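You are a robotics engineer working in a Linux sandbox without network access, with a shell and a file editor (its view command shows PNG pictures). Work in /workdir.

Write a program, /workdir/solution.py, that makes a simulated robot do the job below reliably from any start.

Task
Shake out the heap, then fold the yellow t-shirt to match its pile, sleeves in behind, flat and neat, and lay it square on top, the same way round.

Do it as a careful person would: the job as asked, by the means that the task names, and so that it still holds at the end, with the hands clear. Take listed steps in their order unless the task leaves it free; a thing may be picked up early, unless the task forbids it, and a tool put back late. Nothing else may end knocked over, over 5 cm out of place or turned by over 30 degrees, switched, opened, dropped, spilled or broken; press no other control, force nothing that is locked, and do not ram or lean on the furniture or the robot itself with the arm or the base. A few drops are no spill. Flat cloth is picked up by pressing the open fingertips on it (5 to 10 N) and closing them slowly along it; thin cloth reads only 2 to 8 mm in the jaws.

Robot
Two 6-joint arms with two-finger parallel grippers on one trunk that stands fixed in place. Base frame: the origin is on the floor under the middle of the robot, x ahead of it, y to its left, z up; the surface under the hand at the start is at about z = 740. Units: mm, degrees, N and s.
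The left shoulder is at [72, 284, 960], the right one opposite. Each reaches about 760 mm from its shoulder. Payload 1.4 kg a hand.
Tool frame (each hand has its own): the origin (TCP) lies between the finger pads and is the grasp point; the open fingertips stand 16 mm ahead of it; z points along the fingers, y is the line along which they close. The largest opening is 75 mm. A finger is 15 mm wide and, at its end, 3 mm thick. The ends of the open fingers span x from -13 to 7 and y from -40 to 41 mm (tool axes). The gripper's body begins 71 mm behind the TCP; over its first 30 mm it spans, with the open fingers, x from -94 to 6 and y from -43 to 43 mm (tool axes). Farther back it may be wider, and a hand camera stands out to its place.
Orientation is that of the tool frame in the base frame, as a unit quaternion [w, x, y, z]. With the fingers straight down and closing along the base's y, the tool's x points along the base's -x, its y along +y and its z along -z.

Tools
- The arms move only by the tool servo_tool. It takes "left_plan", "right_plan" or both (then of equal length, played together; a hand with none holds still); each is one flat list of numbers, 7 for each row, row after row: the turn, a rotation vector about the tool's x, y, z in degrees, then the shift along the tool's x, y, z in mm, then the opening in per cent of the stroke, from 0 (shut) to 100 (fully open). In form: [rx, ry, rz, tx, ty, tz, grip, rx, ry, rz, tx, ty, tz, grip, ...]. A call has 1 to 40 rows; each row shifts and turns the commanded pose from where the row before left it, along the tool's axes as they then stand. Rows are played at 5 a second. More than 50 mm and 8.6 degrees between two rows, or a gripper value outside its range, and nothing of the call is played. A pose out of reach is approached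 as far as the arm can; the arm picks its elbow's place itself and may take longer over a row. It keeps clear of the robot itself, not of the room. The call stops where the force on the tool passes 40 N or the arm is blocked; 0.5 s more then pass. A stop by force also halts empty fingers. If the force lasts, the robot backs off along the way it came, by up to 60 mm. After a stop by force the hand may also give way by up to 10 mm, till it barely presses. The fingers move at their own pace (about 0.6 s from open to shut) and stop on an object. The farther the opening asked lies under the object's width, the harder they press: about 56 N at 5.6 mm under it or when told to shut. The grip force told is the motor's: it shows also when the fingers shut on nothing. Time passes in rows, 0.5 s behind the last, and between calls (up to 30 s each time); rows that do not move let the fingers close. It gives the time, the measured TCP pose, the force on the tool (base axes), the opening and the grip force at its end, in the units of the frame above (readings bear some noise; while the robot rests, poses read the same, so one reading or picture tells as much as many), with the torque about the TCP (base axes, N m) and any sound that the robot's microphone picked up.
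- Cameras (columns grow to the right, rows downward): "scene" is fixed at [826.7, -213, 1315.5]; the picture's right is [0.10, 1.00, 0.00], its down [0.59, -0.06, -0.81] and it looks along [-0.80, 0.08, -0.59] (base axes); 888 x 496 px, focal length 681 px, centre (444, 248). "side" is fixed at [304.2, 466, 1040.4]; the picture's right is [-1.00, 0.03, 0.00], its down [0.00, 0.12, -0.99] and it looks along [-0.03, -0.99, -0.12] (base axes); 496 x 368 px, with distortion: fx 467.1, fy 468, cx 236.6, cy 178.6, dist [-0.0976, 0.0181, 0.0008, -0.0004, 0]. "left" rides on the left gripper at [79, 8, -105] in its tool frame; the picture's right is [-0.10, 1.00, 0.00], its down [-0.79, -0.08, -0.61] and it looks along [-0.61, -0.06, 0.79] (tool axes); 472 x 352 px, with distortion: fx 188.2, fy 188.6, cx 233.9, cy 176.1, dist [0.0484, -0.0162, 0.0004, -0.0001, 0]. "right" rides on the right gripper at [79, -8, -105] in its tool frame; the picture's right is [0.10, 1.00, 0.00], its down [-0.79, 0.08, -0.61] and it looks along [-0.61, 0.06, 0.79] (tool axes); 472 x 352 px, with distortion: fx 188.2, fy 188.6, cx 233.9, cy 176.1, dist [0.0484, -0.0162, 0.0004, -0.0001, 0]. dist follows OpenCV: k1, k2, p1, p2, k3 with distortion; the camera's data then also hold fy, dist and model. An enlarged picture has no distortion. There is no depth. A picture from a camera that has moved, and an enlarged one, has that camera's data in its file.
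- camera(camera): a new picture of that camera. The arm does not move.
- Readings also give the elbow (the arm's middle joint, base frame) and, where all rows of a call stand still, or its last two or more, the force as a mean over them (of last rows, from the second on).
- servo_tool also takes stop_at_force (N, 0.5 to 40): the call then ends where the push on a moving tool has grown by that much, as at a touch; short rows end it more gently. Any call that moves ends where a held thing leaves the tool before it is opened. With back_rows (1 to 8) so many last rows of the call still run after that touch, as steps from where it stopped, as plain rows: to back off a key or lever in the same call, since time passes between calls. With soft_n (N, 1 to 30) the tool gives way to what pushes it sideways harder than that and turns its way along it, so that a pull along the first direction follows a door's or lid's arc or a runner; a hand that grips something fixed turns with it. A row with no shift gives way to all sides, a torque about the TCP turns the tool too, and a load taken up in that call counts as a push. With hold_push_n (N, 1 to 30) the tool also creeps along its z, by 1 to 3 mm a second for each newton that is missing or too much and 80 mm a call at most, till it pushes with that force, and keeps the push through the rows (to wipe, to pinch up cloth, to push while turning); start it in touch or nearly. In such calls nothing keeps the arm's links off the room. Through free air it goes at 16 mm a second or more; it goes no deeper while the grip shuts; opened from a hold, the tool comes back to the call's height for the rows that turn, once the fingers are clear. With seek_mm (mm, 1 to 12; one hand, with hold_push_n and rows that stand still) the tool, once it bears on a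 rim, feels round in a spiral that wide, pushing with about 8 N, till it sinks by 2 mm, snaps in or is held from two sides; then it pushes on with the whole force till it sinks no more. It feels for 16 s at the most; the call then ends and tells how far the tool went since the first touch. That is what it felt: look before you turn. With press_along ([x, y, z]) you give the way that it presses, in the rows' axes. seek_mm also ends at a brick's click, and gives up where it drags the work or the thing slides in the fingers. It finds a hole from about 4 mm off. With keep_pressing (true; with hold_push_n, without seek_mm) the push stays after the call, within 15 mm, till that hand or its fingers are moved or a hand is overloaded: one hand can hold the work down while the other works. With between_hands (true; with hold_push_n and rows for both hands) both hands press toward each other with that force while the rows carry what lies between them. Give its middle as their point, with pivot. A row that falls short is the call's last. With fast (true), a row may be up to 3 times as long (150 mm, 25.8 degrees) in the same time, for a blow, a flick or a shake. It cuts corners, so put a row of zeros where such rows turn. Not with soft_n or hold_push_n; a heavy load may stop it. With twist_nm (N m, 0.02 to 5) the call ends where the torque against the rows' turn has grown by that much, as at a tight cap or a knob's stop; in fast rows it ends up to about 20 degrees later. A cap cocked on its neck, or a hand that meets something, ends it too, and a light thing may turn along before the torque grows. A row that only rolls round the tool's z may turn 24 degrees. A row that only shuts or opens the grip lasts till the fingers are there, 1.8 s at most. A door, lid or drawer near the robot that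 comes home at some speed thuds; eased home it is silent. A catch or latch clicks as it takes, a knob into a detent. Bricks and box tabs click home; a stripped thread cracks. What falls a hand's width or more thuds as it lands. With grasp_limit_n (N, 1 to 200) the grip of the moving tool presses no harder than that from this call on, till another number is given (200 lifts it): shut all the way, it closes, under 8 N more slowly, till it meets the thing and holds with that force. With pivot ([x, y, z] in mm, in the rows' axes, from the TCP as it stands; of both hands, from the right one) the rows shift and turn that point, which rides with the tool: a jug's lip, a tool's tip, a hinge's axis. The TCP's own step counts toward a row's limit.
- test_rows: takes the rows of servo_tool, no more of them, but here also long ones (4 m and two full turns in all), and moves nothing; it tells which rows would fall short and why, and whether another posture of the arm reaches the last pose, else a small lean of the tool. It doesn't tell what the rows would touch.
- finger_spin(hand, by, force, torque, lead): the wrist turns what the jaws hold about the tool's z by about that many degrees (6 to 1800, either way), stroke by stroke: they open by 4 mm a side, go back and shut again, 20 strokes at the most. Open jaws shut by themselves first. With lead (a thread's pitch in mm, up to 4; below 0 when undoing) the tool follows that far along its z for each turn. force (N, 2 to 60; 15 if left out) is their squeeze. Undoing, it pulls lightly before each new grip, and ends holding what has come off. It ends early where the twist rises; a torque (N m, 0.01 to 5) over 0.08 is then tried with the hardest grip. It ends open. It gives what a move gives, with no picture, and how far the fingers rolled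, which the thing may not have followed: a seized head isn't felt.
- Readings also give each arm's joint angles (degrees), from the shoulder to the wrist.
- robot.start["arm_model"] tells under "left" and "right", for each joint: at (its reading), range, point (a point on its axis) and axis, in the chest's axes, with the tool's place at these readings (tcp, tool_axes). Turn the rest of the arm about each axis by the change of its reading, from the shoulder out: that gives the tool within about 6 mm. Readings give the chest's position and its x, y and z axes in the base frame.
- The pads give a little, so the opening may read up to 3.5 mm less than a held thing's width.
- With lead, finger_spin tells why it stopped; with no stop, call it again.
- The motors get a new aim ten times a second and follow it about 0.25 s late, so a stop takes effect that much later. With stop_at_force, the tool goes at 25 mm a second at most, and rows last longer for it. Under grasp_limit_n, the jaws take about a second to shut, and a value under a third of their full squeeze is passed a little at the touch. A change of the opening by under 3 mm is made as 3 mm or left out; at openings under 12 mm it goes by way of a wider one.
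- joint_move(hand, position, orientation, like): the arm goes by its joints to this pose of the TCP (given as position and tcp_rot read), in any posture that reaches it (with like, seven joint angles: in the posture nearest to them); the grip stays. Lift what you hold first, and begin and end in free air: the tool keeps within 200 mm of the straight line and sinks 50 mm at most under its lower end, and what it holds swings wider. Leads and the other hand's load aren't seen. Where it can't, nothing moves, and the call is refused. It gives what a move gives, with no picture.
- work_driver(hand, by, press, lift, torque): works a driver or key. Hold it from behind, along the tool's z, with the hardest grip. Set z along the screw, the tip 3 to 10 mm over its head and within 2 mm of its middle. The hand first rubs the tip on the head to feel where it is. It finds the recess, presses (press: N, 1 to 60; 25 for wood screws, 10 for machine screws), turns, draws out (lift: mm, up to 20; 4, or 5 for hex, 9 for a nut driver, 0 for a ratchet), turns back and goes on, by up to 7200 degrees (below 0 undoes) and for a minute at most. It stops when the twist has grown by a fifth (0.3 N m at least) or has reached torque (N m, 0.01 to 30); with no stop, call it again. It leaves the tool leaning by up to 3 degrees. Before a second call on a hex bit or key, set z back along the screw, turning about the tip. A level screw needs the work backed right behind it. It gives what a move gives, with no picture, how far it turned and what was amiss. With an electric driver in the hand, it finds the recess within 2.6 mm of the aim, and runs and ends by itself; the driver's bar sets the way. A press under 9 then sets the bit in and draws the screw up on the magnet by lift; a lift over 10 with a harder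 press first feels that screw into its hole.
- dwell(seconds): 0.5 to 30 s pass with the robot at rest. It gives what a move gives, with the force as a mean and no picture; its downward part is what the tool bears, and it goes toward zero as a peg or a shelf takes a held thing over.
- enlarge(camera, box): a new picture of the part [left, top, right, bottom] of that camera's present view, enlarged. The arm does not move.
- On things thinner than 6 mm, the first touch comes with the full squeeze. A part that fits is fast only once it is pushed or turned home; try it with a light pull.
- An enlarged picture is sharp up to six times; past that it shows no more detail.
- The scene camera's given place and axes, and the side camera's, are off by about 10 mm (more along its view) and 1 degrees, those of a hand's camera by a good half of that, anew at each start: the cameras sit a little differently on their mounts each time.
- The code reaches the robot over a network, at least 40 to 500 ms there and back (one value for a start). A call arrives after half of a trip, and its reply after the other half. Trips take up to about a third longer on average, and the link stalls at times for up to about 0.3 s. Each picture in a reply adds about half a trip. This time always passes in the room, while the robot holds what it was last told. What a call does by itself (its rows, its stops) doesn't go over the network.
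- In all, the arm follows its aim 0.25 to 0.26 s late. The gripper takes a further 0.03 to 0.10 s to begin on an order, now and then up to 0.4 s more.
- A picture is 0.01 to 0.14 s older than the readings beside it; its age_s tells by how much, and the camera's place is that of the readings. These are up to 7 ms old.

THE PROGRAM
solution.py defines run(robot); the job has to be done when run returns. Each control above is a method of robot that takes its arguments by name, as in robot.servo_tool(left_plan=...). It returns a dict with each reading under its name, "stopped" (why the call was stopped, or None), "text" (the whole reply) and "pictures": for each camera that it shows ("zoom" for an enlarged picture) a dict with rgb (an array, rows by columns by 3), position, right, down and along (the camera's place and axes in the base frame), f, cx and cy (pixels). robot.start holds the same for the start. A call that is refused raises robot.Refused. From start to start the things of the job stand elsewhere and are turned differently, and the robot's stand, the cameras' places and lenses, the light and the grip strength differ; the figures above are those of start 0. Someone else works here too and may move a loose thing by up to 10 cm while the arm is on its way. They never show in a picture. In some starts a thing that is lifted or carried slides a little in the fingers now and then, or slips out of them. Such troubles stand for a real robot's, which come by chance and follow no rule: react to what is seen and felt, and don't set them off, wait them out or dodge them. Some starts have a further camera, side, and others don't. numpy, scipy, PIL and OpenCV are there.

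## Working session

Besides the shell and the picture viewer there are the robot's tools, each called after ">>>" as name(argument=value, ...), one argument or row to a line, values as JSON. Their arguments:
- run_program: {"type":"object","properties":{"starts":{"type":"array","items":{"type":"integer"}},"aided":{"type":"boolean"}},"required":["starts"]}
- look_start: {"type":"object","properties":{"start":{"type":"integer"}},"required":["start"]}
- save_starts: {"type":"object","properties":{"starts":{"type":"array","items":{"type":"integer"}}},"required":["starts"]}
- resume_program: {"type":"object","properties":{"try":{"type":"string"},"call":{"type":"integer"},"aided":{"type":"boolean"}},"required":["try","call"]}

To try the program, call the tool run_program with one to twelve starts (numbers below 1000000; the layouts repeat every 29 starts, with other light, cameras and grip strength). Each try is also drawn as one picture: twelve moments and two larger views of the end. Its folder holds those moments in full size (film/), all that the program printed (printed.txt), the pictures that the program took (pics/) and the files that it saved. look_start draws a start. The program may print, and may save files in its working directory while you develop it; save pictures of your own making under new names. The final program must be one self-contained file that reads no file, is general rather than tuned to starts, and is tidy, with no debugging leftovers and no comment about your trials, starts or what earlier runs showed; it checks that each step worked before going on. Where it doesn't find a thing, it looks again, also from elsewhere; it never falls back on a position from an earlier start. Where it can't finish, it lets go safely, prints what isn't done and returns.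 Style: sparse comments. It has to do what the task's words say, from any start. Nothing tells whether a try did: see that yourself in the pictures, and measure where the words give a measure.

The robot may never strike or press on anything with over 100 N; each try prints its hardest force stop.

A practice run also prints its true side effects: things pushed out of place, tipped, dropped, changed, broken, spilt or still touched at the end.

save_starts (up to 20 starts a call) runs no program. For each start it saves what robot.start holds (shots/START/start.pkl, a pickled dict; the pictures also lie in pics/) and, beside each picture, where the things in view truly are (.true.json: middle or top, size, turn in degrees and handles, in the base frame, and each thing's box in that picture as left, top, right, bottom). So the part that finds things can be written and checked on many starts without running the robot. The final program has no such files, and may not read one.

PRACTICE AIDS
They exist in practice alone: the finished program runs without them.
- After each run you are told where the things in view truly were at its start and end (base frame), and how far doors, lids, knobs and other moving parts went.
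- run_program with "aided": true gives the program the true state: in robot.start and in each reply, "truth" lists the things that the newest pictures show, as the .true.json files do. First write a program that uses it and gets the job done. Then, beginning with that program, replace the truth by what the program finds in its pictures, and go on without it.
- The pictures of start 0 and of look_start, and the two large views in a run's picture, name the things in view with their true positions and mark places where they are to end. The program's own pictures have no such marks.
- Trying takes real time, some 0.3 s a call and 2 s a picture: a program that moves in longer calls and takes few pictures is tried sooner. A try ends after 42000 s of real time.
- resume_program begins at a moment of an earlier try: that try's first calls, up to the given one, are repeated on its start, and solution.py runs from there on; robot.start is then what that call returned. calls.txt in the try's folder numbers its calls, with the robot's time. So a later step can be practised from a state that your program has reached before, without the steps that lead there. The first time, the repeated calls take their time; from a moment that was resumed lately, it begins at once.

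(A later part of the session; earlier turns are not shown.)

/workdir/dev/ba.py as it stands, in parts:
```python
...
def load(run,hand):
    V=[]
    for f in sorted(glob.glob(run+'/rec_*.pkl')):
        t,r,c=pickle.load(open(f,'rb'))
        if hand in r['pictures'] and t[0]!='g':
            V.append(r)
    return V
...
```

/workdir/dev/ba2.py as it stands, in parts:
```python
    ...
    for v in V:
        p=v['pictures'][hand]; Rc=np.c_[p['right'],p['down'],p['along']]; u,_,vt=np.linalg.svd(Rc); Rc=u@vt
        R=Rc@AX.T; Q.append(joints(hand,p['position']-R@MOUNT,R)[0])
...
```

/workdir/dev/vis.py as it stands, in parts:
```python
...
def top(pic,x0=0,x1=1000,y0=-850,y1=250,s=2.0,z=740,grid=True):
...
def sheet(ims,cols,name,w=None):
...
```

>>> run_program(
  starts=[0,7,9,3,4,12],
  aided=true,
)

```text
start 0: the program ran to its end; ended at 28 s after 16 calls; force stops 0; side effects: none; picture: runs/009_start0/film.png
truly, at the start (base frame, mm): yellow t-shirt middle [401.0, -243.0, 773.0], its own corners (two of the hem, then the upper outer ends) [[326.0, -189.0, 750.0], [365.0, -263.0, 741.0], [410.0, -346.0, 745.0], [432.0, -153.0, 741.0]], the middle of its top edge [488.0, -274.0, 745.0], 21% lying open; steel pot middle [198.0, -467.0, 768.0], turned 135.0 degrees; brass sieve middle [136.0, -508.0, 764.0], turned 135.0 degrees; splash ring middle [98.0, -567.0, 747.0], turned 135.0 degrees; washer lid middle [19.0, -589.0, 750.0], turned 135.0 degrees; wooden caddy middle [251.0, -675.0, 756.0], turned -135.0 degrees
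truly, at the end (base frame, mm): yellow t-shirt middle [434.0, -438.0, 763.0], its own corners (two of the hem, then the upper outer ends) [[333.0, -482.0, 756.0], [478.0, -471.0, 742.0], [528.0, -308.0, 744.0], [395.0, -391.0, 741.0]], the middle of its top edge [462.0, -348.0, 742.0], 28% lying open; steel pot middle [198.0, -467.0, 768.0], turned 135.0 degrees; brass sieve middle [136.0, -508.0, 764.0], turned 135.0 degrees; splash ring middle [98.0, -567.0, 747.0], turned 135.0 degrees; wooden caddy middle [251.0, -675.0, 756.0], turned -135.0 degrees

start 7: the program ran to its end; ended at 25 s after 16 calls; force stops 0; side effects: none; picture: runs/009_start7/film.png
truly, at the start (base frame, mm): yellow t-shirt middle [401.0, -243.0, 773.0], its own corners (two of the hem, then the upper outer ends) [[326.0, -189.0, 750.0], [365.0, -263.0, 741.0], [410.0, -346.0, 745.0], [432.0, -153.0, 741.0]], the middle of its top edge [488.0, -274.0, 745.0], 21% lying open; steel pot middle [198.0, -467.0, 768.0], turned 135.0 degrees; brass sieve middle [136.0, -508.0, 764.0], turned 135.0 degrees; splash ring middle [98.0, -567.0, 747.0], turned 135.0 degrees; washer lid middle [19.0, -589.0, 750.0], turned 135.0 degrees
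truly, at the end (base frame, mm): yellow t-shirt middle [489.0, -337.0, 752.0], its own corners (two of the hem, then the upper outer ends) [[581.0, -311.0, 741.0], [549.0, -311.0, 764.0], [342.0, -515.0, 755.0], [579.0, -207.0, 742.0]], the middle of its top edge [523.0, -400.0, 755.0], 41% lying open; steel pot middle [198.0, -467.0, 768.0], turned 135.0 degrees; brass sieve middle [136.0, -508.0, 764.0], turned 135.0 degrees; splash ring middle [98.0, -567.0, 747.0], turned 135.0 degrees; wooden caddy middle [251.0, -675.0, 756.0], turned -135.0 degrees

start 9: the program ran to its end; ended at 35 s after 16 calls; force stops 0; side effects: none; picture: runs/009_start9/film.png
truly, at the start (base frame, mm): yellow t-shirt middle [401.0, -243.0, 773.0], its own corners (two of the hem, then the upper outer ends) [[326.0, -189.0, 750.0], [365.0, -263.0, 741.0], [410.0, -346.0, 745.0], [432.0, -153.0, 741.0]], the middle of its top edge [488.0, -274.0, 745.0], 21% lying open; steel pot middle [198.0, -467.0, 768.0], turned 135.0 degrees; brass sieve middle [136.0, -508.0, 764.0], turned 135.0 degrees; splash ring middle [98.0, -567.0, 747.0], turned 135.0 degrees; washer lid middle [19.0, -589.0, 750.0], turned 135.0 degrees
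truly, at the end (base frame, mm): yellow t-shirt middle [488.0, -362.0, 757.0], its own corners (two of the hem, then the upper outer ends) [[503.0, -427.0, 742.0], [635.0, -224.0, 749.0], [591.0, -260.0, 741.0], [358.0, -514.0, 751.0]], the middle of its top edge [490.0, -399.0, 742.0], 38% lying open; steel pot middle [198.0, -467.0, 768.0], turned 135.0 degrees; wooden caddy middle [251.0, -675.0, 756.0], turned -135.0 degrees

start 3: the program ran to its end; ended at 24 s after 16 calls; force stops 0; side effects: none; picture: runs/009_start3/film.png
truly, at the start (base frame, mm): yellow t-shirt middle [398.0, -245.0, 773.0], its own corners (two of the hem, then the upper outer ends) [[473.0, -299.0, 750.0], [434.0, -225.0, 741.0], [389.0, -142.0, 745.0], [367.0, -335.0, 741.0]], the middle of its top edge [311.0, -214.0, 745.0], 21% lying open; steel pot middle [198.0, -467.0, 768.0], turned 135.0 degrees; door middle [475.0, 546.0, 999.0], turned to 0.0 degrees (shut 0.0, open 100.0); brass sieve middle [136.0, -508.0, 764.0], turned 135.0 degrees; door lever middle [679.0, 342.0, 1021.0], turned to -0.0 degrees (shut 0.0, open 40.0); splash ring middle [98.0, -567.0, 747.0], turned 135.0 degrees; washer lid middle [19.0, -589.0, 750.0], turned 135.0 degrees; wooden caddy middle [251.0, -675.0, 756.0], turned -135.0 degrees
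truly, at the end (base frame, mm): yellow t-shirt middle [398.0, -245.0, 772.0], its own corners (two of the hem, then the upper outer ends) [[472.0, -310.0, 743.0], [435.0, -226.0, 741.0], [389.0, -142.0, 745.0], [366.0, -335.0, 741.0]], the middle of its top edge [311.0, -214.0, 745.0], 22% lying open; steel pot middle [198.0, -467.0, 768.0], turned 135.0 degrees; brass sieve middle [136.0, -508.0, 764.0], turned 135.0 degrees; splash ring middle [98.0, -567.0, 747.0], turned 135.0 degrees; wooden caddy middle [251.0, -675.0, 756.0], turned -135.0 degrees
truly, parts that move: door turns from 0 (shut) to 100 (open) degrees: 0 at the start, 0 to 0 on the way, 0 at the end; door lever turns from 0 (shut) to 40 (open) degrees: -0 at the start, -0 to -0 on the way, -0 at the end

start 4: the program ran to its end; ended at 34 s after 16 calls; force stops 0; side effects: none; picture: runs/009_start4/film.png
truly, at the start (base frame, mm): yellow t-shirt middle [398.0, -245.0, 773.0], its own corners (two of the hem, then the upper outer ends) [[473.0, -299.0, 750.0], [434.0, -225.0, 741.0], [389.0, -142.0, 745.0], [367.0, -335.0, 741.0]], the middle of its top edge [311.0, -214.0, 745.0], 21% lying open; steel pot middle [198.0, -467.0, 768.0], turned 135.0 degrees; brass sieve middle [136.0, -508.0, 764.0], turned 135.0 degrees; splash ring middle [98.0, -567.0, 747.0], turned 135.0 degrees; washer lid middle [19.0, -589.0, 750.0], turned 135.0 degrees; wooden caddy middle [251.0, -675.0, 756.0], turned -135.0 degrees
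truly, at the end (base frame, mm): yellow t-shirt middle [413.0, -504.0, 767.0], its own corners (two of the hem, then the upper outer ends) [[422.0, -512.0, 741.0], [496.0, -493.0, 748.0], [484.0, -392.0, 744.0], [325.0, -480.0, 766.0]], the middle of its top edge [409.0, -412.0, 749.0], 24% lying open; steel pot middle [198.0, -467.0, 768.0], turned 135.0 degrees; brass sieve middle [136.0, -508.0, 764.0], turned 135.0 degrees; splash ring middle [98.0, -567.0, 747.0], turned 135.0 degrees; wooden caddy middle [251.0, -675.0, 756.0], turned -135.0 degrees

start 12: the program ran to its end; ended at 31 s after 16 calls; force stops 0; side effects: none; picture: runs/009_start12/film.png
truly, at the start (base frame, mm): yellow t-shirt middle [398.0, -245.0, 773.0], its own corners (two of the hem, then the upper outer ends) [[473.0, -299.0, 750.0], [434.0, -225.0, 741.0], [389.0, -142.0, 745.0], [367.0, -335.0, 741.0]], the middle of its top edge [311.0, -214.0, 745.0], 21% lying open; steel pot middle [198.0, -467.0, 768.0], turned 135.0 degrees; wooden caddy middle [251.0, -675.0, 756.0], turned -135.0 degrees
truly, at the end (base frame, mm): yellow t-shirt middle [465.0, -338.0, 755.0], its own corners (two of the hem, then the upper outer ends) [[636.0, -270.0, 742.0], [458.0, -276.0, 756.0], [359.0, -513.0, 750.0], [540.0, -229.0, 741.0]], the middle of its top edge [512.0, -351.0, 769.0], 36% lying open; steel pot middle [198.0, -467.0, 768.0], turned 135.0 degrees; brass sieve middle [136.0, -508.0, 764.0], turned 135.0 degrees; wooden caddy middle [251.0, -675.0, 756.0], turned -135.0 degrees
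```

```bash
cd /workdir/dev; cat > sh.py <<'EOF'
import sys,glob,pickle,cv2
from vis import *
# usage: sh.py runpattern[,..] indexes cols width
ims=[]
runs=[r for pat in sys.argv[1].split(',') for r in sorted(glob.glob('/workdir/runs/'+pat))]
sel=sys.argv[2] if len(sys.argv)>2 else ':'
cols=int(sys.argv[3]) if len(sys.argv)>3 else 4
W=int(sys.argv[4]) if len(sys.argv)>4 else 440
for run in runs:
  fs=list(enumerate(sorted(glob.glob(run+'/rec_*.pkl'))))
  if ':' in sel: fs=eval('fs[%s]'%sel)
  else: fs=[fs[int(i)] for i in sel.split(',') if int(i)<len(fs)]
  for k,f in fs:
    t,r,c=pickle.load(open(f,'rb'))
    for n,p in r['pictures'].items():
        im=p['rgb'].copy()
        s=min(W/im.shape[1],W*.75/im.shape[0])
        im=cv2.resize(im,None,fx=s,fy=s,interpolation=cv2.INTER_AREA)
        cv2.putText(im,'%s:%d %s'%(run.split('start')[-1],k,t),(3,14),0,.45,(255,0,0),1); ims.append(im)
sheet(ims,cols,'a')
EOF
for s in 0 7 9 3 4 12; do echo == $s; cat ../runs/009_start$s/log.txt | cut -c1-400 | grep -v '^hover \[\|^pinch \['; done;  python3 sh.py '009_*' 0,1,4,5,6 5 360
```

```text
== 0
hover    t=4.9 r [ 337.3 -192.5  792.9] err [3.2 2.3 6.9] [ 0.3 -0.6 -0.1] F [-0.7, -0.4, 0.7] open 45.3 None
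near     t=6.2 r [ 336.6 -193.2  768.3] err [2.5 1.6 6.3] [ 0.3 -0.3 -0.1] F [0.5, 0.7, 0.6] open 45.3 None
pinch    t=13.6 r [ 338.7 -191.1  760.7] err [ 4.6  3.7 -1.3] [ 0.8 -0.9 -0.1] F [0.5, -0.5, 6.7] open 6.9 None
: [[1.0, 0.0, 0.0001], [0.0, 1.0, 0.0], [-0.0001, 0.0, 1.0]] ['time: 13.6', "right joints allow a turn about the tool's z of: [60.0, -180.0]", 'chest position: [-0.1, 0.1, 959.9]', 'chest axes: [[1.0, 0.0, 0.0001], [0.0, 1.0, 0.0], [-0.0001, 0.0, 1.0]]']
up       t=17.5 r [ 566.3 -276.2 1275.4] err [  0.6   6.6 -14.6] [-0.9  1.8 -0.2] F [0.0, -0.6, -1.9] open 6.3 None
shaken   t=20.2 r [ 570.7 -285.  1275.5] err [  5.   -2.2 -15.5] [-0.6  1.4 -0.2] F [-0.7, -0.3, -1.5] open 6.3 None
shaken [[600.0, -284.0, 1234.0], [677.0, -313.0, 1159.0], [557.0, -199.0, 1081.0], [584.0, -297.0, 1095.0]] [556.0, -267.0, 1115.0] 0.12 1319.0
laid     t=25.7 r [ 351.8 -495.9  799.1] err [-1.8 -0.9 -0.9] [-1.2  0.   1.3] F [0.1, 0.0, -0.1] open 4.2 None
laid [[333.0, -482.0, 756.0], [478.0, -471.0, 742.0], [528.0, -308.0, 744.0], [395.0, -391.0, 741.0]] [462.0, -348.0, 742.0] 0.28 820.0
laid [[333.0, -482.0, 756.0], [478.0, -471.0, 742.0], [528.0, -308.0, 744.0], [395.0, -391.0, 741.0]] [462.0, -348.0, 742.0] 0.28 820.0
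== 7
hover    t=6.0 r [ 411.  -335.7  790. ] err [1.9 0.3 4. ] [-0.1 -0.6  0.3] F [-0.2, 0.4, 0.8] open 44.9 None
near     t=7.0 r [ 410.9 -335.6  766.2] err [1.8 0.4 4.2] [-0.1 -0.6  0.3] F [-0.6, 0.3, 0.8] open 44.9 None
pinch    t=10.4 r [ 410.7 -333.7  756.9] err [ 1.6  2.3 -5.1] [ 0.8 -0.6  0.3] F [-1.8, -0.4, 7.8] open 2.7 None
: [[1.0, 0.0, 0.0001], [0.0, 1.0, -0.0001], [-0.0001, 0.0001, 1.0]] ['time: 10.4', "right joints allow a turn about the tool's z of: [40.0, -200.0]", 'chest position: [-0.1, 0.2, 959.9]', 'chest axes: [[1.0, 0.0, 0.0001], [0.0, 1.0, -0.0001], [-0.0001, 0.0001, 1.0]]']
up       t=15.2 r [ 568.3 -274.3 1269.9] err [  2.6   8.5 -20.1] [-0.7  1.8 -0.6] F [-1.9, 0.6, -2.3] open 2.7 None
shaken   t=17.7 r [ 574.1 -275.5 1270.7] err [  8.4   7.3 -20.3] [-0.6  1.2 -0.5] F [-0.1, 0.1, -1.0] open 2.7 None
shaken [[558.0, -330.0, 814.0], [593.0, -263.0, 959.0], [579.0, -277.0, 1275.0], [548.0, -245.0, 833.0]] [636.0, -245.0, 1053.0] 0.12 1283.0
laid     t=22.9 r [ 353.7 -497.3  796.7] err [ 0.1 -2.3 -3.3] [-1.  -0.2  0.1] F [0.2, -0.2, 0.3] open 2.7 None
laid [[581.0, -311.0, 741.0], [549.0, -311.0, 764.0], [342.0, -515.0, 755.0], [579.0, -207.0, 742.0]] [523.0, -400.0, 755.0] 0.41 787.0
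laid [[581.0, -311.0, 741.0], [549.0, -311.0, 764.0], [342.0, -515.0, 755.0], [579.0, -207.0, 742.0]] [523.0, -400.0, 755.0] 0.41 787.0
== 9
hover    t=6.1 r [ 431.7 -163.9  792. ] err [ 3.  -1.4  6. ] [ 0.3 -0.6 -0.4] F [0.3, 0.5, 0.5] open 45.4 None
near     t=7.9 r [ 430.3 -162.7  768.5] err [ 1.6 -0.2  6.5] [ 0.2 -0.5 -0.2] F [0.8, 1.0, 0.2] open 45.4 None
pinch    t=16.1 r [ 431.5 -162.6  756.2] err [ 2.8 -0.1 -5.8] [ 0.3 -0.8 -0.1] F [-1.4, 0.0, 5.4] open 3.4 None
: [[1.0, 0.0, 0.0001], [0.0, 1.0, 0.0], [-0.0001, 0.0, 1.0]] ['time: 16.1', "right joints allow a turn about the tool's z of: [170.0, -70.0]", 'chest position: [-0.2, -0.1, 960.0]', 'chest axes: [[1.0, 0.0, 0.0001], [0.0, 1.0, 0.0], [-0.0001, 0.0, 1.0]]']
up       t=21.2 r [ 563.3 -281.5 1270.7] err [ -2.4   1.3 -19.3] [-0.3  2.   0.2] F [0.0, 0.2, -1.3] open 3.4 None
shaken   t=24.1 r [ 570.4 -278.6 1273.8] err [  4.7   4.2 -17.2] [-0.4  1.1  0.3] F [-0.5, 0.7, 0.5] open 3.4 None
shaken [[565.0, -372.0, 1026.0], [634.0, -253.0, 870.0], [568.0, -291.0, 865.0], [576.0, -277.0, 1292.0]] [552.0, -333.0, 1067.0] 0.13 1309.0
laid     t=30.8 r [ 356.1 -500.2  796.6] err [ 2.5 -5.2 -3.4] [-0.8 -0.2  0.3] F [0.1, 0.9, 0.2] open 3.4 None
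laid [[503.0, -427.0, 742.0], [635.0, -224.0, 749.0], [591.0, -260.0, 741.0], [358.0, -514.0, 751.0]] [490.0, -399.0, 742.0] 0.38 795.0
laid [[503.0, -427.0, 742.0], [635.0, -224.0, 749.0], [591.0, -260.0, 741.0], [358.0, -514.0, 751.0]] [490.0, -399.0, 742.0] 0.38 795.0
== 3
hover    t=4.9 r [ 468.3 -290.3  794. ] err [3.4 2.9 8. ] [ 0.1 -0.8  0.7] F [-0.3, -0.4, 1.1] open 29.6 None
near     t=6.1 r [ 468.1 -292.1  769.6] err [3.2 1.1 7.6] [ 0.  -0.6  0.6] F [-0.8, -0.1, 0.7] open 29.6 None
pinch    t=9.2 r [ 471.4 -289.3  758.4] err [ 6.5  3.9 -3.6] [ 0.9 -1.4  0.2] F [-0.8, -0.3, 7.6] open 0.0 None
: [[1.0, 0.0, 0.0001], [0.0, 1.0, -0.0001], [-0.0001, 0.0001, 1.0]] ['time: 9.2', "right joints allow a turn about the tool's z of: [80.0, -160.0]", 'chest position: [-0.0, 0.2, 960.0]', 'chest axes: [[1.0, 0.0, 0.0001], [0.0, 1.0, -0.0001], [-0.0001, 0.0001, 1.0]]']
up       t=13.1 r [ 570.5 -280.  1270.6] err [  4.8   2.8 -19.4] [-0.6  1.8 -0.5] F [-1.5, 0.6, -2.2] open 0.0 None
shaken   t=15.8 r [ 571.4 -273.8 1278.6] err [  5.7   9.  -12.4] [-0.7  0.9 -0.3] F [0.3, -0.5, 0.3] open 0.0 None
shaken [[472.0, -310.0, 743.0], [435.0, -226.0, 741.0], [389.0, -142.0, 745.0], [366.0, -335.0, 741.0]] [311.0, -214.0, 745.0] 0.22 851.0
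laid     t=21.4 r [ 350.2 -499.1  795.2] err [-3.4 -4.1 -4.8] [-1.4  0.6 -0.5] F [0.0, 0.4, 0.9] open 0.0 None
laid [[472.0, -310.0, 743.0], [435.0, -226.0, 741.0], [389.0, -142.0, 745.0], [366.0, -335.0, 741.0]] [311.0, -214.0, 745.0] 0.22 851.0
laid [[472.0, -310.0, 743.0], [435.0, -226.0, 741.0], [389.0, -142.0, 745.0], [366.0, -335.0, 741.0]] [311.0, -214.0, 745.0] 0.22 851.0
== 4
hover    t=5.9 r [ 372.9 -324.   788.9] err [2.6 1.5 2.9] [ 0.1 -0.7 -0.1] F [-0.9, -0.7, 0.8] open 74.9 None
near     t=7.5 r [ 373.6 -324.7  765. ] err [3.3 0.8 3. ] [ 0.1 -0.7 -0.3] F [-0.3, -0.1, 1.1] open 74.9 None
pinch    t=16.7 r [ 390.2 -330.6  756.2] err [19.9 -5.1 -5.8] [-2.1 -4.2  0.1] F [-0.8, 0.3, 8.5] open 7.9 None
: [[1.0, 0.0, 0.0001], [0.0, 1.0, -0.0001], [-0.0001, 0.0001, 1.0]] ['time: 16.7', "right joints allow a turn about the tool's z of: [200.0, -40.0]", 'chest position: [-0.2, 0.1, 959.9]', 'chest axes: [[1.0, 0.0, 0.0001], [0.0, 1.0, -0.0001], [-0.0001, 0.0001, 1.0]]']
up       t=21.6 r [ 578.8 -295.3 1254.3] err [ 13.1 -12.5 -35.7] [ 2.4  5.2 -0. ] F [-2.3, 0.1, -2.2] open 7.2 None
shaken   t=24.7 r [ 582.9 -295.1 1268.7] err [ 17.2 -12.3 -22.3] [2.3 3.5 0. ] F [-0.6, 0.9, -2.1] open 7.2 None
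shaken [[643.0, -345.0, 1261.0], [663.0, -291.0, 1313.0], [659.0, -277.0, 1192.0], [583.0, -292.0, 1259.0]] [628.0, -254.0, 1229.0] 0.11 1393.0
laid     t=30.8 r [ 339.  -490.   784.4] err [-14.6   5.  -15.6] [2.  3.4 0.5] F [-0.7, 0.9, 0.5] open 6.8 None
laid [[422.0, -512.0, 741.0], [496.0, -493.0, 748.0], [484.0, -392.0, 744.0], [325.0, -480.0, 766.0]] [409.0, -412.0, 749.0] 0.24 829.0
laid [[422.0, -512.0, 741.0], [496.0, -493.0, 748.0], [484.0, -392.0, 744.0], [325.0, -480.0, 766.0]] [409.0, -412.0, 749.0] 0.24 829.0
== 12
hover    t=6.7 r [ 392.7 -149.9  791.4] err [2.8 2.1 5.4] [ 0.7 -0.8 -0.4] F [-0.3, -1.0, 0.2] open 30.0 None
near     t=8.4 r [ 392.1 -150.3  768. ] err [2.2 1.7 6. ] [ 0.7 -0.6 -0.4] F [-1.3, -0.3, 0.4] open 30.0 None
pinch    t=12.4 r [ 394.1 -151.   761.1] err [ 4.2  1.  -0.9] [ 0.2 -1.1 -0. ] F [0.4, -0.1, 4.0] open 2.4 None
: [[1.0, 0.0, 0.0], [0.0, 1.0, 0.0], [0.0, 0.0, 1.0]] ['time: 12.4', "right joints allow a turn about the tool's z of: [190.0, -50.0]", 'chest position: [0.0, 0.1, 959.9]', 'chest axes: [[1.0, 0.0, 0.0], [0.0, 1.0, 0.0], [0.0, 0.0, 1.0]]']
up       t=17.9 r [ 567.1 -280.6 1273.6] err [  1.4   2.2 -16.4] [-0.3  2.1  0.2] F [0.5, 0.8, 1.2] open 2.4 None
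shaken   t=20.7 r [ 570.5 -281.4 1280.6] err [  4.8   1.4 -10.4] [-0.2  1.   0.3] F [0.1, 0.9, -1.1] open 2.4 None
shaken [[579.0, -329.0, 847.0], [566.0, -255.0, 996.0], [602.0, -288.0, 1274.0], [537.0, -249.0, 842.0]] [649.0, -284.0, 1041.0] 0.12 1279.0
laid     t=26.9 r [ 352.6 -496.7  798.3] err [-1.  -1.7 -1.7] [-0.5  0.4  0.8] F [-0.3, 1.0, 1.0] open 2.4 None
laid [[636.0, -270.0, 742.0], [458.0, -276.0, 756.0], [359.0, -513.0, 750.0], [540.0, -229.0, 741.0]] [512.0, -351.0, 769.0] 0.36 796.0
laid [[636.0, -270.0, 742.0], [458.0, -276.0, 756.0], [359.0, -513.0, 750.0], [540.0, -229.0, 741.0]] [512.0, -351.0, 769.0] 0.36 796.0
```

View /workdir/v/a.jpg

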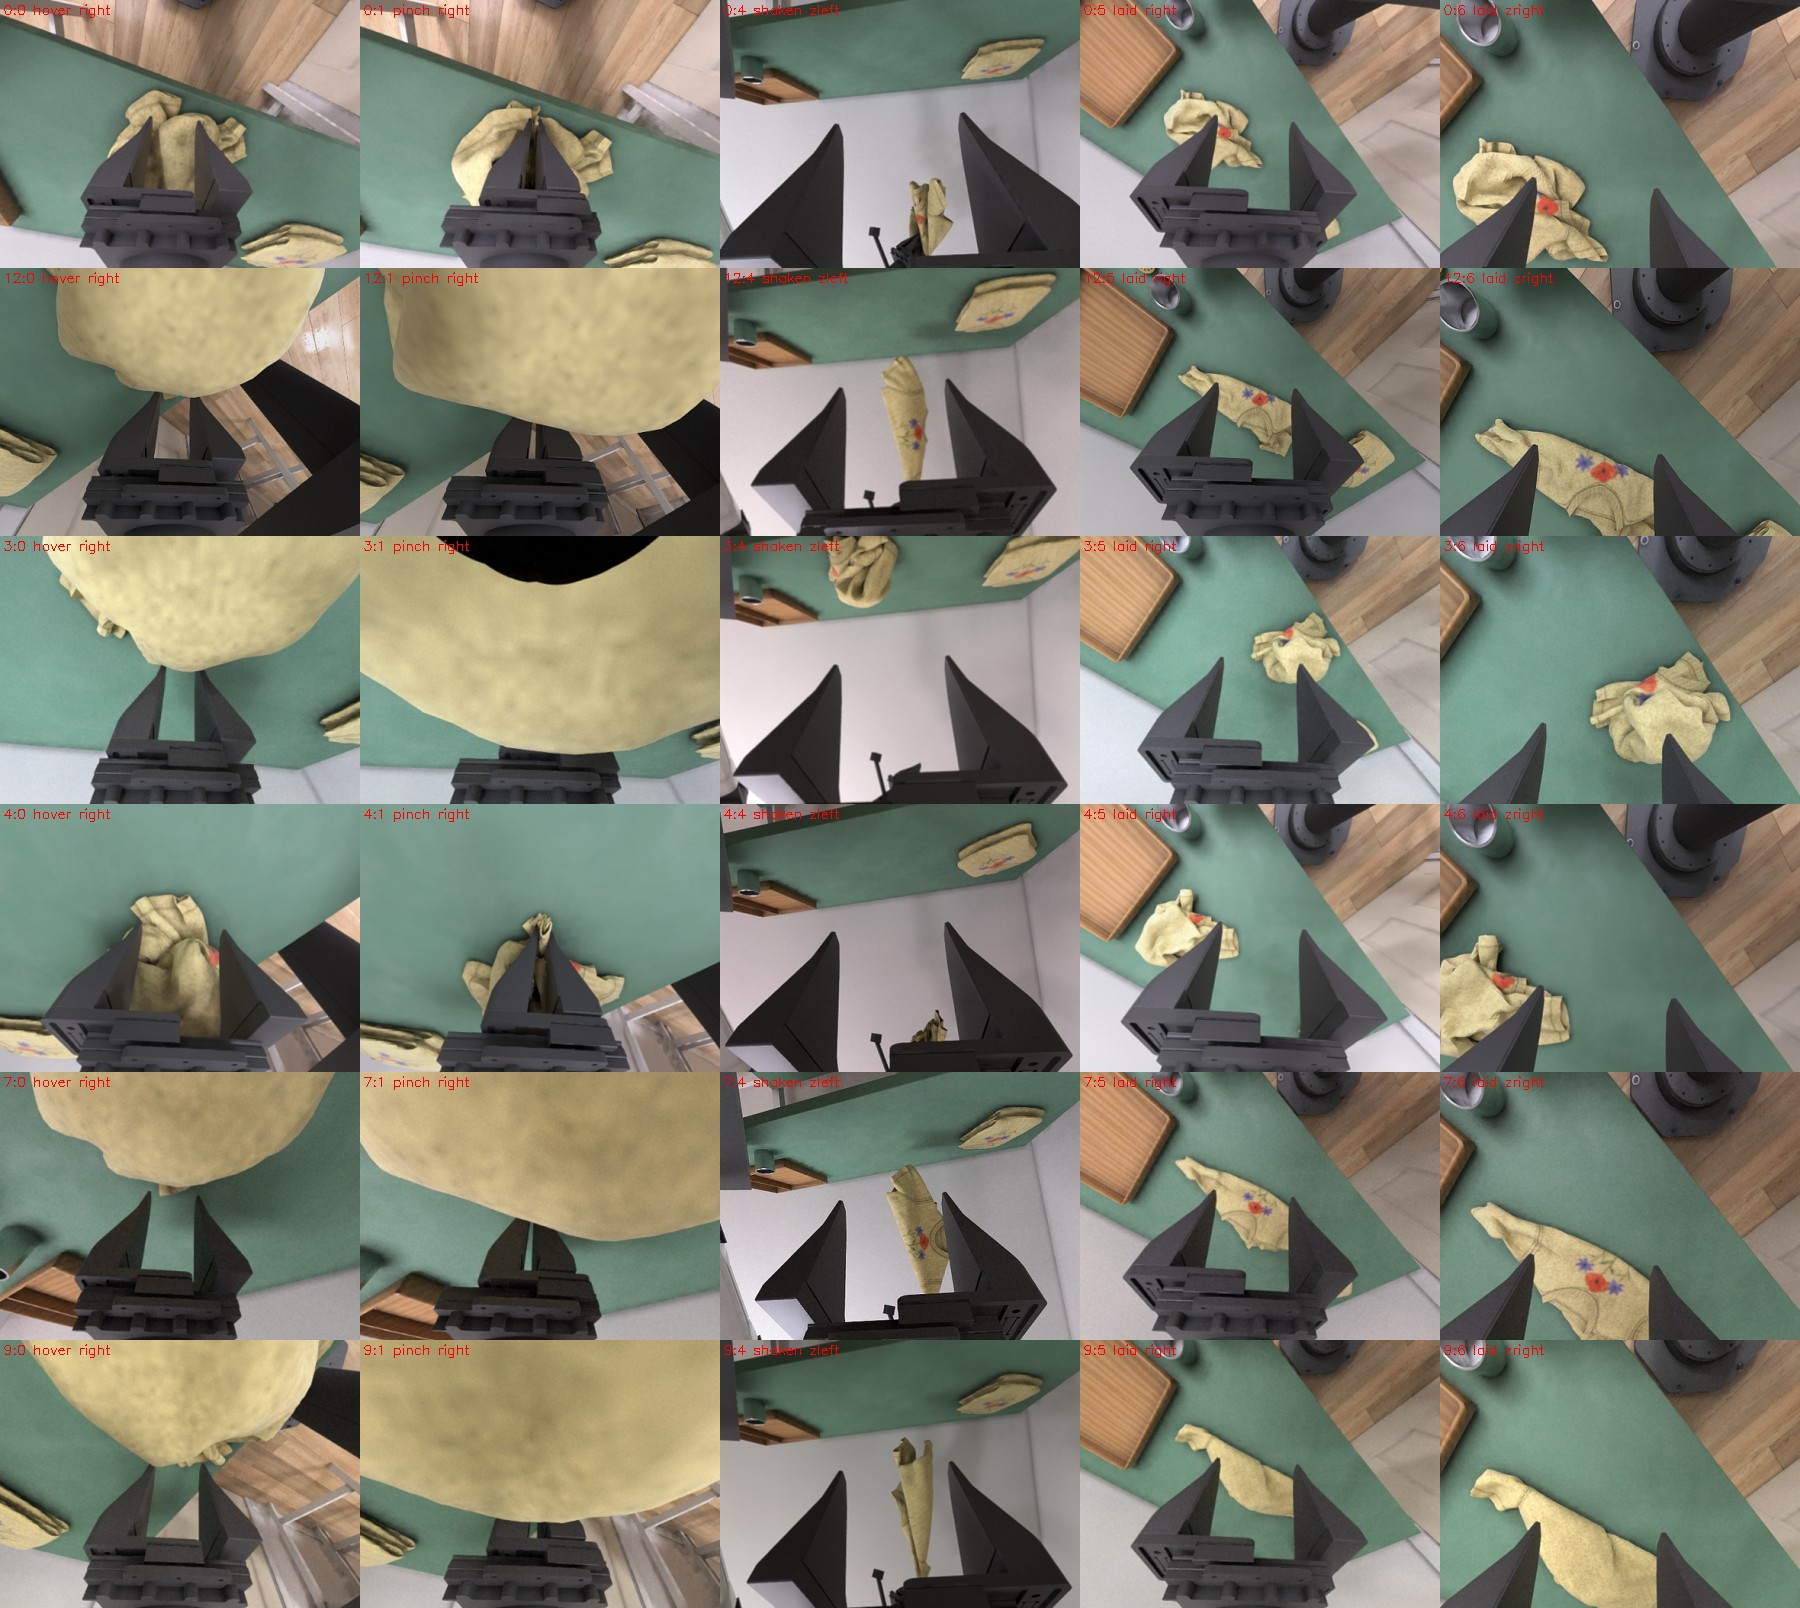

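```bash
cd /workdir/dev; python3 - <<'EOF'
from vis import *
ims=[]
for s,k in [(7,8),(12,8),(9,8),(7,7),(12,7),(4,2)]:
    t,r,c=pickle.load(open('../runs/009_start%d/rec_%03d.pkl'%(s,k),'rb'))
    p=list(r['pictures'].values())[0]
    im=p['rgb']
    if k==8: im=top(p,300,700,-600,-100,.85,745,False)
    ims.append(cv2.resize(im,(590,460)))
sheet(ims,3,'a')
EOF
```

```text
(no output)
```

View /workdir/v/a.jpg

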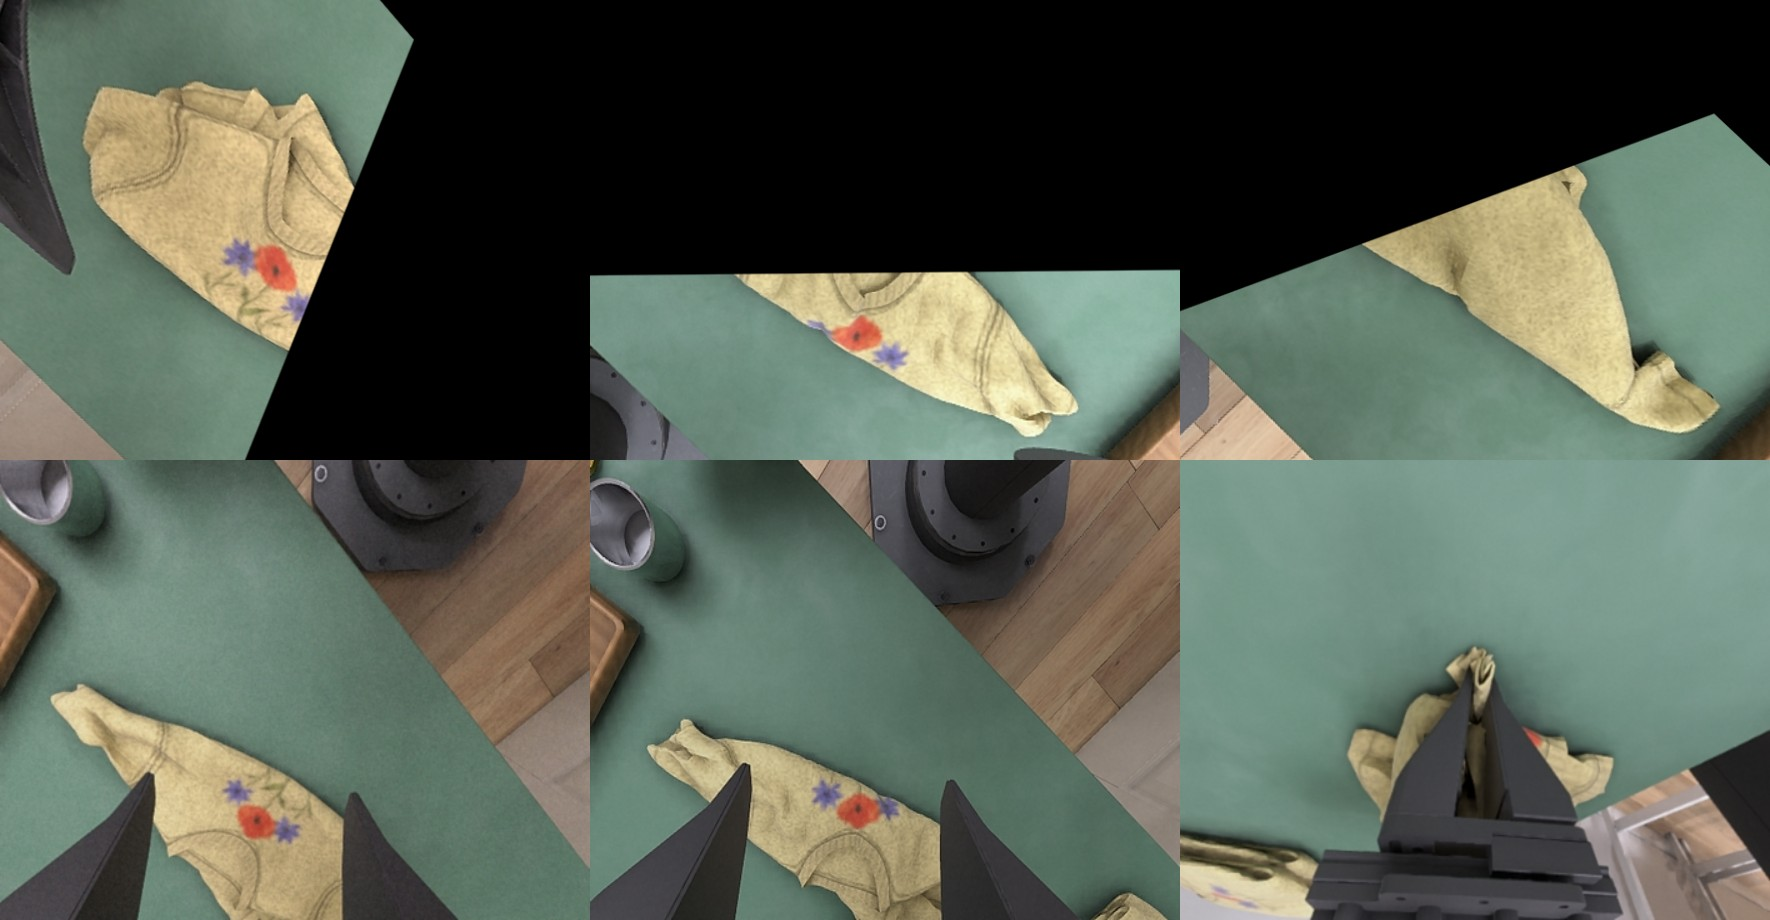

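```bash
cd /workdir/dev; cat > p_geo.py <<'EOF'
import cv2
import numpy as np
from scipy import ndimage
from scipy.optimize import least_squares, minimize
from scipy.spatial.transform import Rotation

TABLE = 740.0
TIP = 16.0
X, Y, UP = np.eye(3)
BASE = {"left": np.array([60.0, 300.0, 960.0]), "right": np.array([60.0, -300.0, 960.0])}
UPPER, FORE, ELBOW_KINK = 264.0, 252.2, 13.76
WRIST_TO_TCP = np.array([44.0, 0.0, 166.4])


class Failed(Exception):
    pass


# ---------------------------------------------------------------- geometry

def unit(v):
    v = np.asarray(v, float)
    return v / (np.linalg.norm(v) + 1e-12)


def rot(axis, deg):
    return cv2.Rodrigues(unit(axis) * np.radians(deg))[0]


def rotvec(R):
    return np.degrees(Rotation.from_matrix(R).as_rotvec())


def turned(deg):
    return Rotation.from_rotvec(np.radians(deg)).as_matrix()


def heading(v):
    return np.degrees(np.arctan2(v[1], v[0]))


def toward(deg):
    return np.array([np.cos(np.radians(deg)), np.sin(np.radians(deg))])


def wrap(deg, period=360.0):
    return (deg + period / 2) % period - period / 2


def left_of(v):
    return np.array([-v[1], v[0]])


def at(xy, height=0.0):
    return np.array([xy[0], xy[1], TABLE + height])


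def aim(head, lean=0.0, roll=0.0):
    """Tool axes: fingers down, leaning out toward a heading, then rolled about themselves."""
    return rot(UP, head) @ rot(Y, -lean) @ np.diag([-1.0, 1.0, -1.0]) @ rot(UP, roll)


def forward(hand, q):
    R = rot(UP, q[0])
    p = BASE[hand] + R @ [20.0, 0, 0]
    for angle, link in zip(q[1:4], ([0, 0, UPPER], [-60.0, 0, 245.0], [0, 0, 74.0])):
        R = R @ rot(Y, angle)
        p = p + R @ link
    R = R @ rot(X, -q[4]) @ rot(UP, q[5])
    return p + R @ WRIST_TO_TCP, R


def inverse(hand, p, R):
    """Joint angles for a pose, and by how many mm the arm could still stretch."""
    w = p - R @ WRIST_TO_TCP - BASE[hand]
    base = heading(w)
    x, _, z = R.T @ rot(UP, base)
    pitch = np.arctan2(z[0], z[2]) % (2 * np.pi)
    r = np.hypot(w[0], w[1]) - 20 - 74 * np.sin(pitch)
    h = w[2] - 74 * np.cos(pitch)
    d = np.hypot(r, h)
    bend = np.arccos(np.clip((d * d - UPPER ** 2 - FORE ** 2) / (2 * UPPER * FORE), -1, 1))
    shoulder = np.arctan2(r, h) - np.arctan2(FORE * np.sin(bend), UPPER + FORE * np.cos(bend))
    elbow = bend + np.radians(ELBOW_KINK)
    x0 = np.array([np.cos(pitch), 0, -np.sin(pitch)])
    roll = np.arctan2(np.cross(x0, x) @ z, x0 @ x)
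    rest = np.degrees([shoulder, elbow, pitch - shoulder - elbow, np.arcsin(np.clip(z[1], -1, 1)), roll])
    return np.r_[base, rest], UPPER + FORE - d


def slack(hand, p, R):
    """Margin to the nearest limit of reach or of a joint; negative when out of reach."""
    q, spare = inverse(hand, p, R)
    return min(2 * spare, 118 - q[1], q[1] + 55, 155 - q[2], 88 - abs(q[3]), 88 - abs(q[4]), 116 - abs(q[5]))


# ---------------------------------------------------------------- cameras

def orthonormal(M):
    u, _, vt = np.linalg.svd(M)
    return u @ vt


def nominal_mount(hand):
    s = 1.0 if hand == "left" else -1.0
    axes = np.array([[-0.0995 * s, 0.995, 0.0], [-0.787, -0.079 * s, -0.612], [-0.609, -0.061 * s, 0.791]])
    return np.array([79.0, 7.5 * s, -105.0]), orthonormal(axes.T)


class View:
    def __init__(self, picture, hand=None):
        self.rgb = np.ascontiguousarray(picture["rgb"])
        self.K = np.array([[picture["f"], 0, picture["cx"]], [0, picture.get("fy", picture["f"]), picture["cy"]], [0, 0, 1.0]])
        self.dist = np.zeros(5) if picture.get("dist") is None else np.asarray(picture["dist"], float)
        self.p = np.asarray(picture["position"], float)
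        self.R = orthonormal(np.column_stack([picture["right"], picture["down"], picture["along"]]))
        if hand:
            place, axes = nominal_mount(hand)
            tool = self.R @ axes.T
            self.q = inverse(hand, self.p - tool @ place, tool)[0]

    def project(self, points):
        c = (np.asarray(points, float) - self.p) @ self.R
        z = np.maximum(c[..., 2], 1e-6)
        x, y = c[..., 0] / z, c[..., 1] / z
        r2 = x * x + y * y
        k1, k2, p1, p2 = self.dist[:4]
        s = 1 + k1 * r2 + k2 * r2 * r2
        u = self.K[0, 0] * (x * s + 2 * p1 * x * y + p2 * (r2 + 2 * x * x)) + self.K[0, 2]
        v = self.K[1, 1] * (y * s + p1 * (r2 + 2 * y * y) + 2 * p2 * x * y) + self.K[1, 2]
        return np.where((r2 < 2.6)[..., None], np.stack([u, v], -1), -1000.0)

    def bearings(self, pixels):
        xy = cv2.undistortPoints(np.asarray(pixels, float).reshape(-1, 1, 2), self.K, self.dist).reshape(-1, 2)
        b = np.column_stack([xy, np.ones(len(xy))])
        return b / np.linalg.norm(b, axis=1, keepdims=True)

    def on_plane(self, pixels, height=0.0):
        rays = self.bearings(pixels) @ self.R.T
        return self.p[:2] + rays[:, :2] * ((TABLE + height - self.p[2]) / np.minimum(rays[:, 2:], -1e-3))


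class Calibration:
    """Joint offsets, sag under gravity and the camera's seat, found from the hand's own pictures."""

    SPREAD = np.r_[[1.5, 1.5, 1.5, 2.0, 4.0], [8.0] * 3, [0.6] * 3, [0.4] * 4]
    MEAN = np.r_[np.zeros(11), 0.3, 0.0, 0.6, -0.6]

    def __init__(self, hand):
        self.hand = hand
        self.x = self.MEAN.copy()

    def error(self, q):
        s, e, w, yaw = np.radians(q[1:5])
        hand = np.sin(s + e + w) * np.cos(yaw)
        fore = np.sin(s + e - 0.24) + 0.4 * hand
        load = np.array([np.sin(s) + 0.7 * fore, fore, hand, -np.cos(s + e + w) * np.sin(yaw)])
        return np.r_[0.0, self.x[:4] + self.x[11:] * load, self.x[4]]

    def true_pose(self, p, R):
        q = inverse(self.hand, p, R)[0]
        return forward(self.hand, q + self.error(q))

    def read_pose(self, p, R):
        q = inverse(self.hand, p, R)[0]
        return forward(self.hand, q - self.error(q))

    def mount(self):
        place, axes = nominal_mount(self.hand)
        return place + self.x[5:8], turned(self.x[8:11]) @ axes

    def correct(self, view):
        p, R = forward(self.hand, view.q + self.error(view.q))
        place, axes = self.mount()
        view.p, view.R = p + R @ place, R @ axes
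        return view

    def fit(self, views, gripper):
        i, j, a, b = matches(views, gripper)
        tips = views[0].bearings(fingertips(gripper))
        where = np.array([[-3.0, -39.0, TIP], [-3.0, 39.0, TIP]])

        def residuals(x):
            self.x = x
            for v in views:
                self.correct(v)
            P, R = np.array([v.p for v in views]), np.array([v.R for v in views])
            ra, rb = np.einsum("nij,nj->ni", R[i], a), np.einsum("nij,nj->ni", R[j], b)
            na, nb = np.cross(P[i] - P[j], ra), np.cross(P[i] - P[j], rb)
            off = 190 * np.sum(na * rb, 1) / np.sqrt(np.sum(na * na + nb * nb, 1) + 1)
            place, axes = self.mount()
            miss = np.cross(where - place, tips @ axes.T).ravel()
            return off, np.r_[miss * 3, (x - self.MEAN) / self.SPREAD * 2]

        x = self.x
        for scale in (4.0, 1.5, 0.7):
            def robust(x):
                off, rest = residuals(x)
                return np.r_[np.sign(off) * scale * np.sqrt(np.log1p((off / scale) ** 2)), rest]
            x = least_squares(robust, x, x_scale=self.SPREAD, max_nfev=15).x
        return np.median(np.abs(residuals(x)[0]))


def gripper_mask(views):
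    """The hand's own parts: dark and unchanged through all the views."""
    stack = np.array([cv2.GaussianBlur(v.rgb, (3, 3), 0) for v in views]).astype(np.float32)
    stack /= np.percentile(stack, 90)
    dark = np.percentile(stack.max(3), 75, axis=0)
    level = cv2.threshold((np.clip(dark, 0, 1) * 255).astype(np.uint8), 0, 1, cv2.THRESH_OTSU)[1]
    labels, _ = ndimage.label(level == 0)
    h, w = labels.shape
    return ndimage.binary_fill_holes(labels == np.bincount(labels[-h // 5:, w // 3:-w // 3].ravel())[1:].argmax() + 1)


def fingertips(gripper):
    top = np.where(gripper.any(0), gripper.argmax(0), len(gripper))
    middle = int(np.mean(np.nonzero(top < top.min() + 60)))
    tips = []
    for side in (np.arange(middle), np.arange(middle, len(top))):
        row = top[side].min()
        tips.append([side[top[side] <= row + 2].mean(), row - 0.5])
    return np.array(tips)


def matches(views, gripper):
    free = (~ndimage.binary_dilation(gripper, iterations=4)).astype(np.uint8)
    sift = cv2.SIFT_create(1200, contrastThreshold=0.008)
    found = []
    for v in views:
        points, d = sift.detectAndCompute(cv2.cvtColor(v.rgb, cv2.COLOR_RGB2GRAY), free)
        found.append((v.bearings(np.array([k.pt for k in points]) - 0.25), np.sqrt(d / d.sum(1, keepdims=True))))
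    pairs = []
    for i, (bi, di) in enumerate(found):
        for j, (bj, dj) in enumerate(found[:i]):
            m = np.array([(a.queryIdx, a.trainIdx) for a, b in cv2.BFMatcher().knnMatch(di, dj, k=2) if a.distance < 0.78 * b.distance])
            if len(m) < 12:
                continue
            a, b = bi[m[:, 0]], bj[m[:, 1]]
            _, good = cv2.findEssentialMat(a[:, :2] / a[:, 2:], b[:, :2] / b[:, 2:], np.eye(3), cv2.RANSAC, 0.999, 1 / 190)
            if good is not None and good.sum() >= 10:
                keep = np.nonzero(good.ravel())[0]
                keep = keep[::1 + len(keep) // 50]
                pairs += [(i, j, a[k], b[k]) for k in keep]
    if len(pairs) < 100:
        raise Failed("too few landmarks to calibrate the hand camera")
    return [np.array(column) for column in zip(*pairs)]
EOF
cat > t_cal.py <<'EOF'
from p_geo import *
import glob,pickle,sys,time
from vis import sheet
np.set_printoptions(precision=1,suppress=True,linewidth=200)
def boxerr(views,recs):
    E=[];Ps=[]
    def f(x):
        out=[]
        for v,r in zip(views,recs):
            for t in r['truth']:
                if t['name'] in('wooden caddy','steel pot','folded yellow t-shirt') and 'box' in t:
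                    b=t['box']
                    if min(b)<3 or b[2]>468 or b[3]>345: continue
                    c=np.array([[i,j,k] for i in(-.5,.5) for j in(-.5,.5) for k in(-.5,.5)])*t['size']@rot(UP,t['yaw']).T+t['centre']
                    c=(c-BASE['right'])@rot(UP,x[0]).T+BASE['right']+[0,0,x[1]]
                    uv=v.project(c); 
                    if uv.min()<-500: continue
                    out+=list(np.r_[uv.min(0),uv.max(0)]-b)
        return np.array(out)
    r=least_squares(f,[0,0],loss='soft_l1')
    return r.x,np.median(abs(r.fun)),np.percentile(abs(r.fun),90),len(r.fun)
ims=[]
for s in [10,19,21,27,28,13]:
    R=[pickle.load(open(f,'rb')) for f in sorted(glob.glob('../runs/008_start%d/rec_*.pkl'%s))]
    R=[r for t,r,c in R if t[0]=='r']
    V=[View(r['pictures']['right'],'right') for r in R]
    print(s,'raw',boxerr(V,R))
    for sub in (slice(0,12),slice(12,24),slice(0,32)):
        t0=time.time()
        c=Calibration('right'); g=gripper_mask(V[sub]); e=c.fit(V[sub],g)
        for v in V: c.correct(v)
        print('  ',round(e,2),c.x,boxerr(V,R),round(time.time()-t0))
    im=V[0].rgb.copy(); im[g]//=2; im[g,0]+=100
    for p in fingertips(g): cv2.circle(im,(int(p[0]),int(p[1])),3,(0,0,255))
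    ims.append(im)
sheet(ims,3,'a')
EOF
python3 t_cal.py
```

```text
numpy/_core/fromnumeric.py:3860: RuntimeWarning: Mean of empty slice.
  return _methods._mean(a, axis=axis, dtype=dtype,
numpy/_core/_methods.py:144: RuntimeWarning: invalid value encountered in scalar divide
  ret = ret.dtype.type(ret / rcount)
Traceback (most recent call last):
  File "/workdir/dev/t_cal.py", line 27, in <module>
    print(s,'raw',boxerr(V,R))
                  ~~~~~~^^^^^
  File "/workdir/dev/t_cal.py", line 21, in boxerr
    return r.x,np.median(abs(r.fun)),np.percentile(abs(r.fun),90),len(r.fun)
                                     ~~~~~~~~~~~~~^^^^^^^^^^^^^^^
IndexError: index -1 is out of bounds for axis 0 with size 0
```

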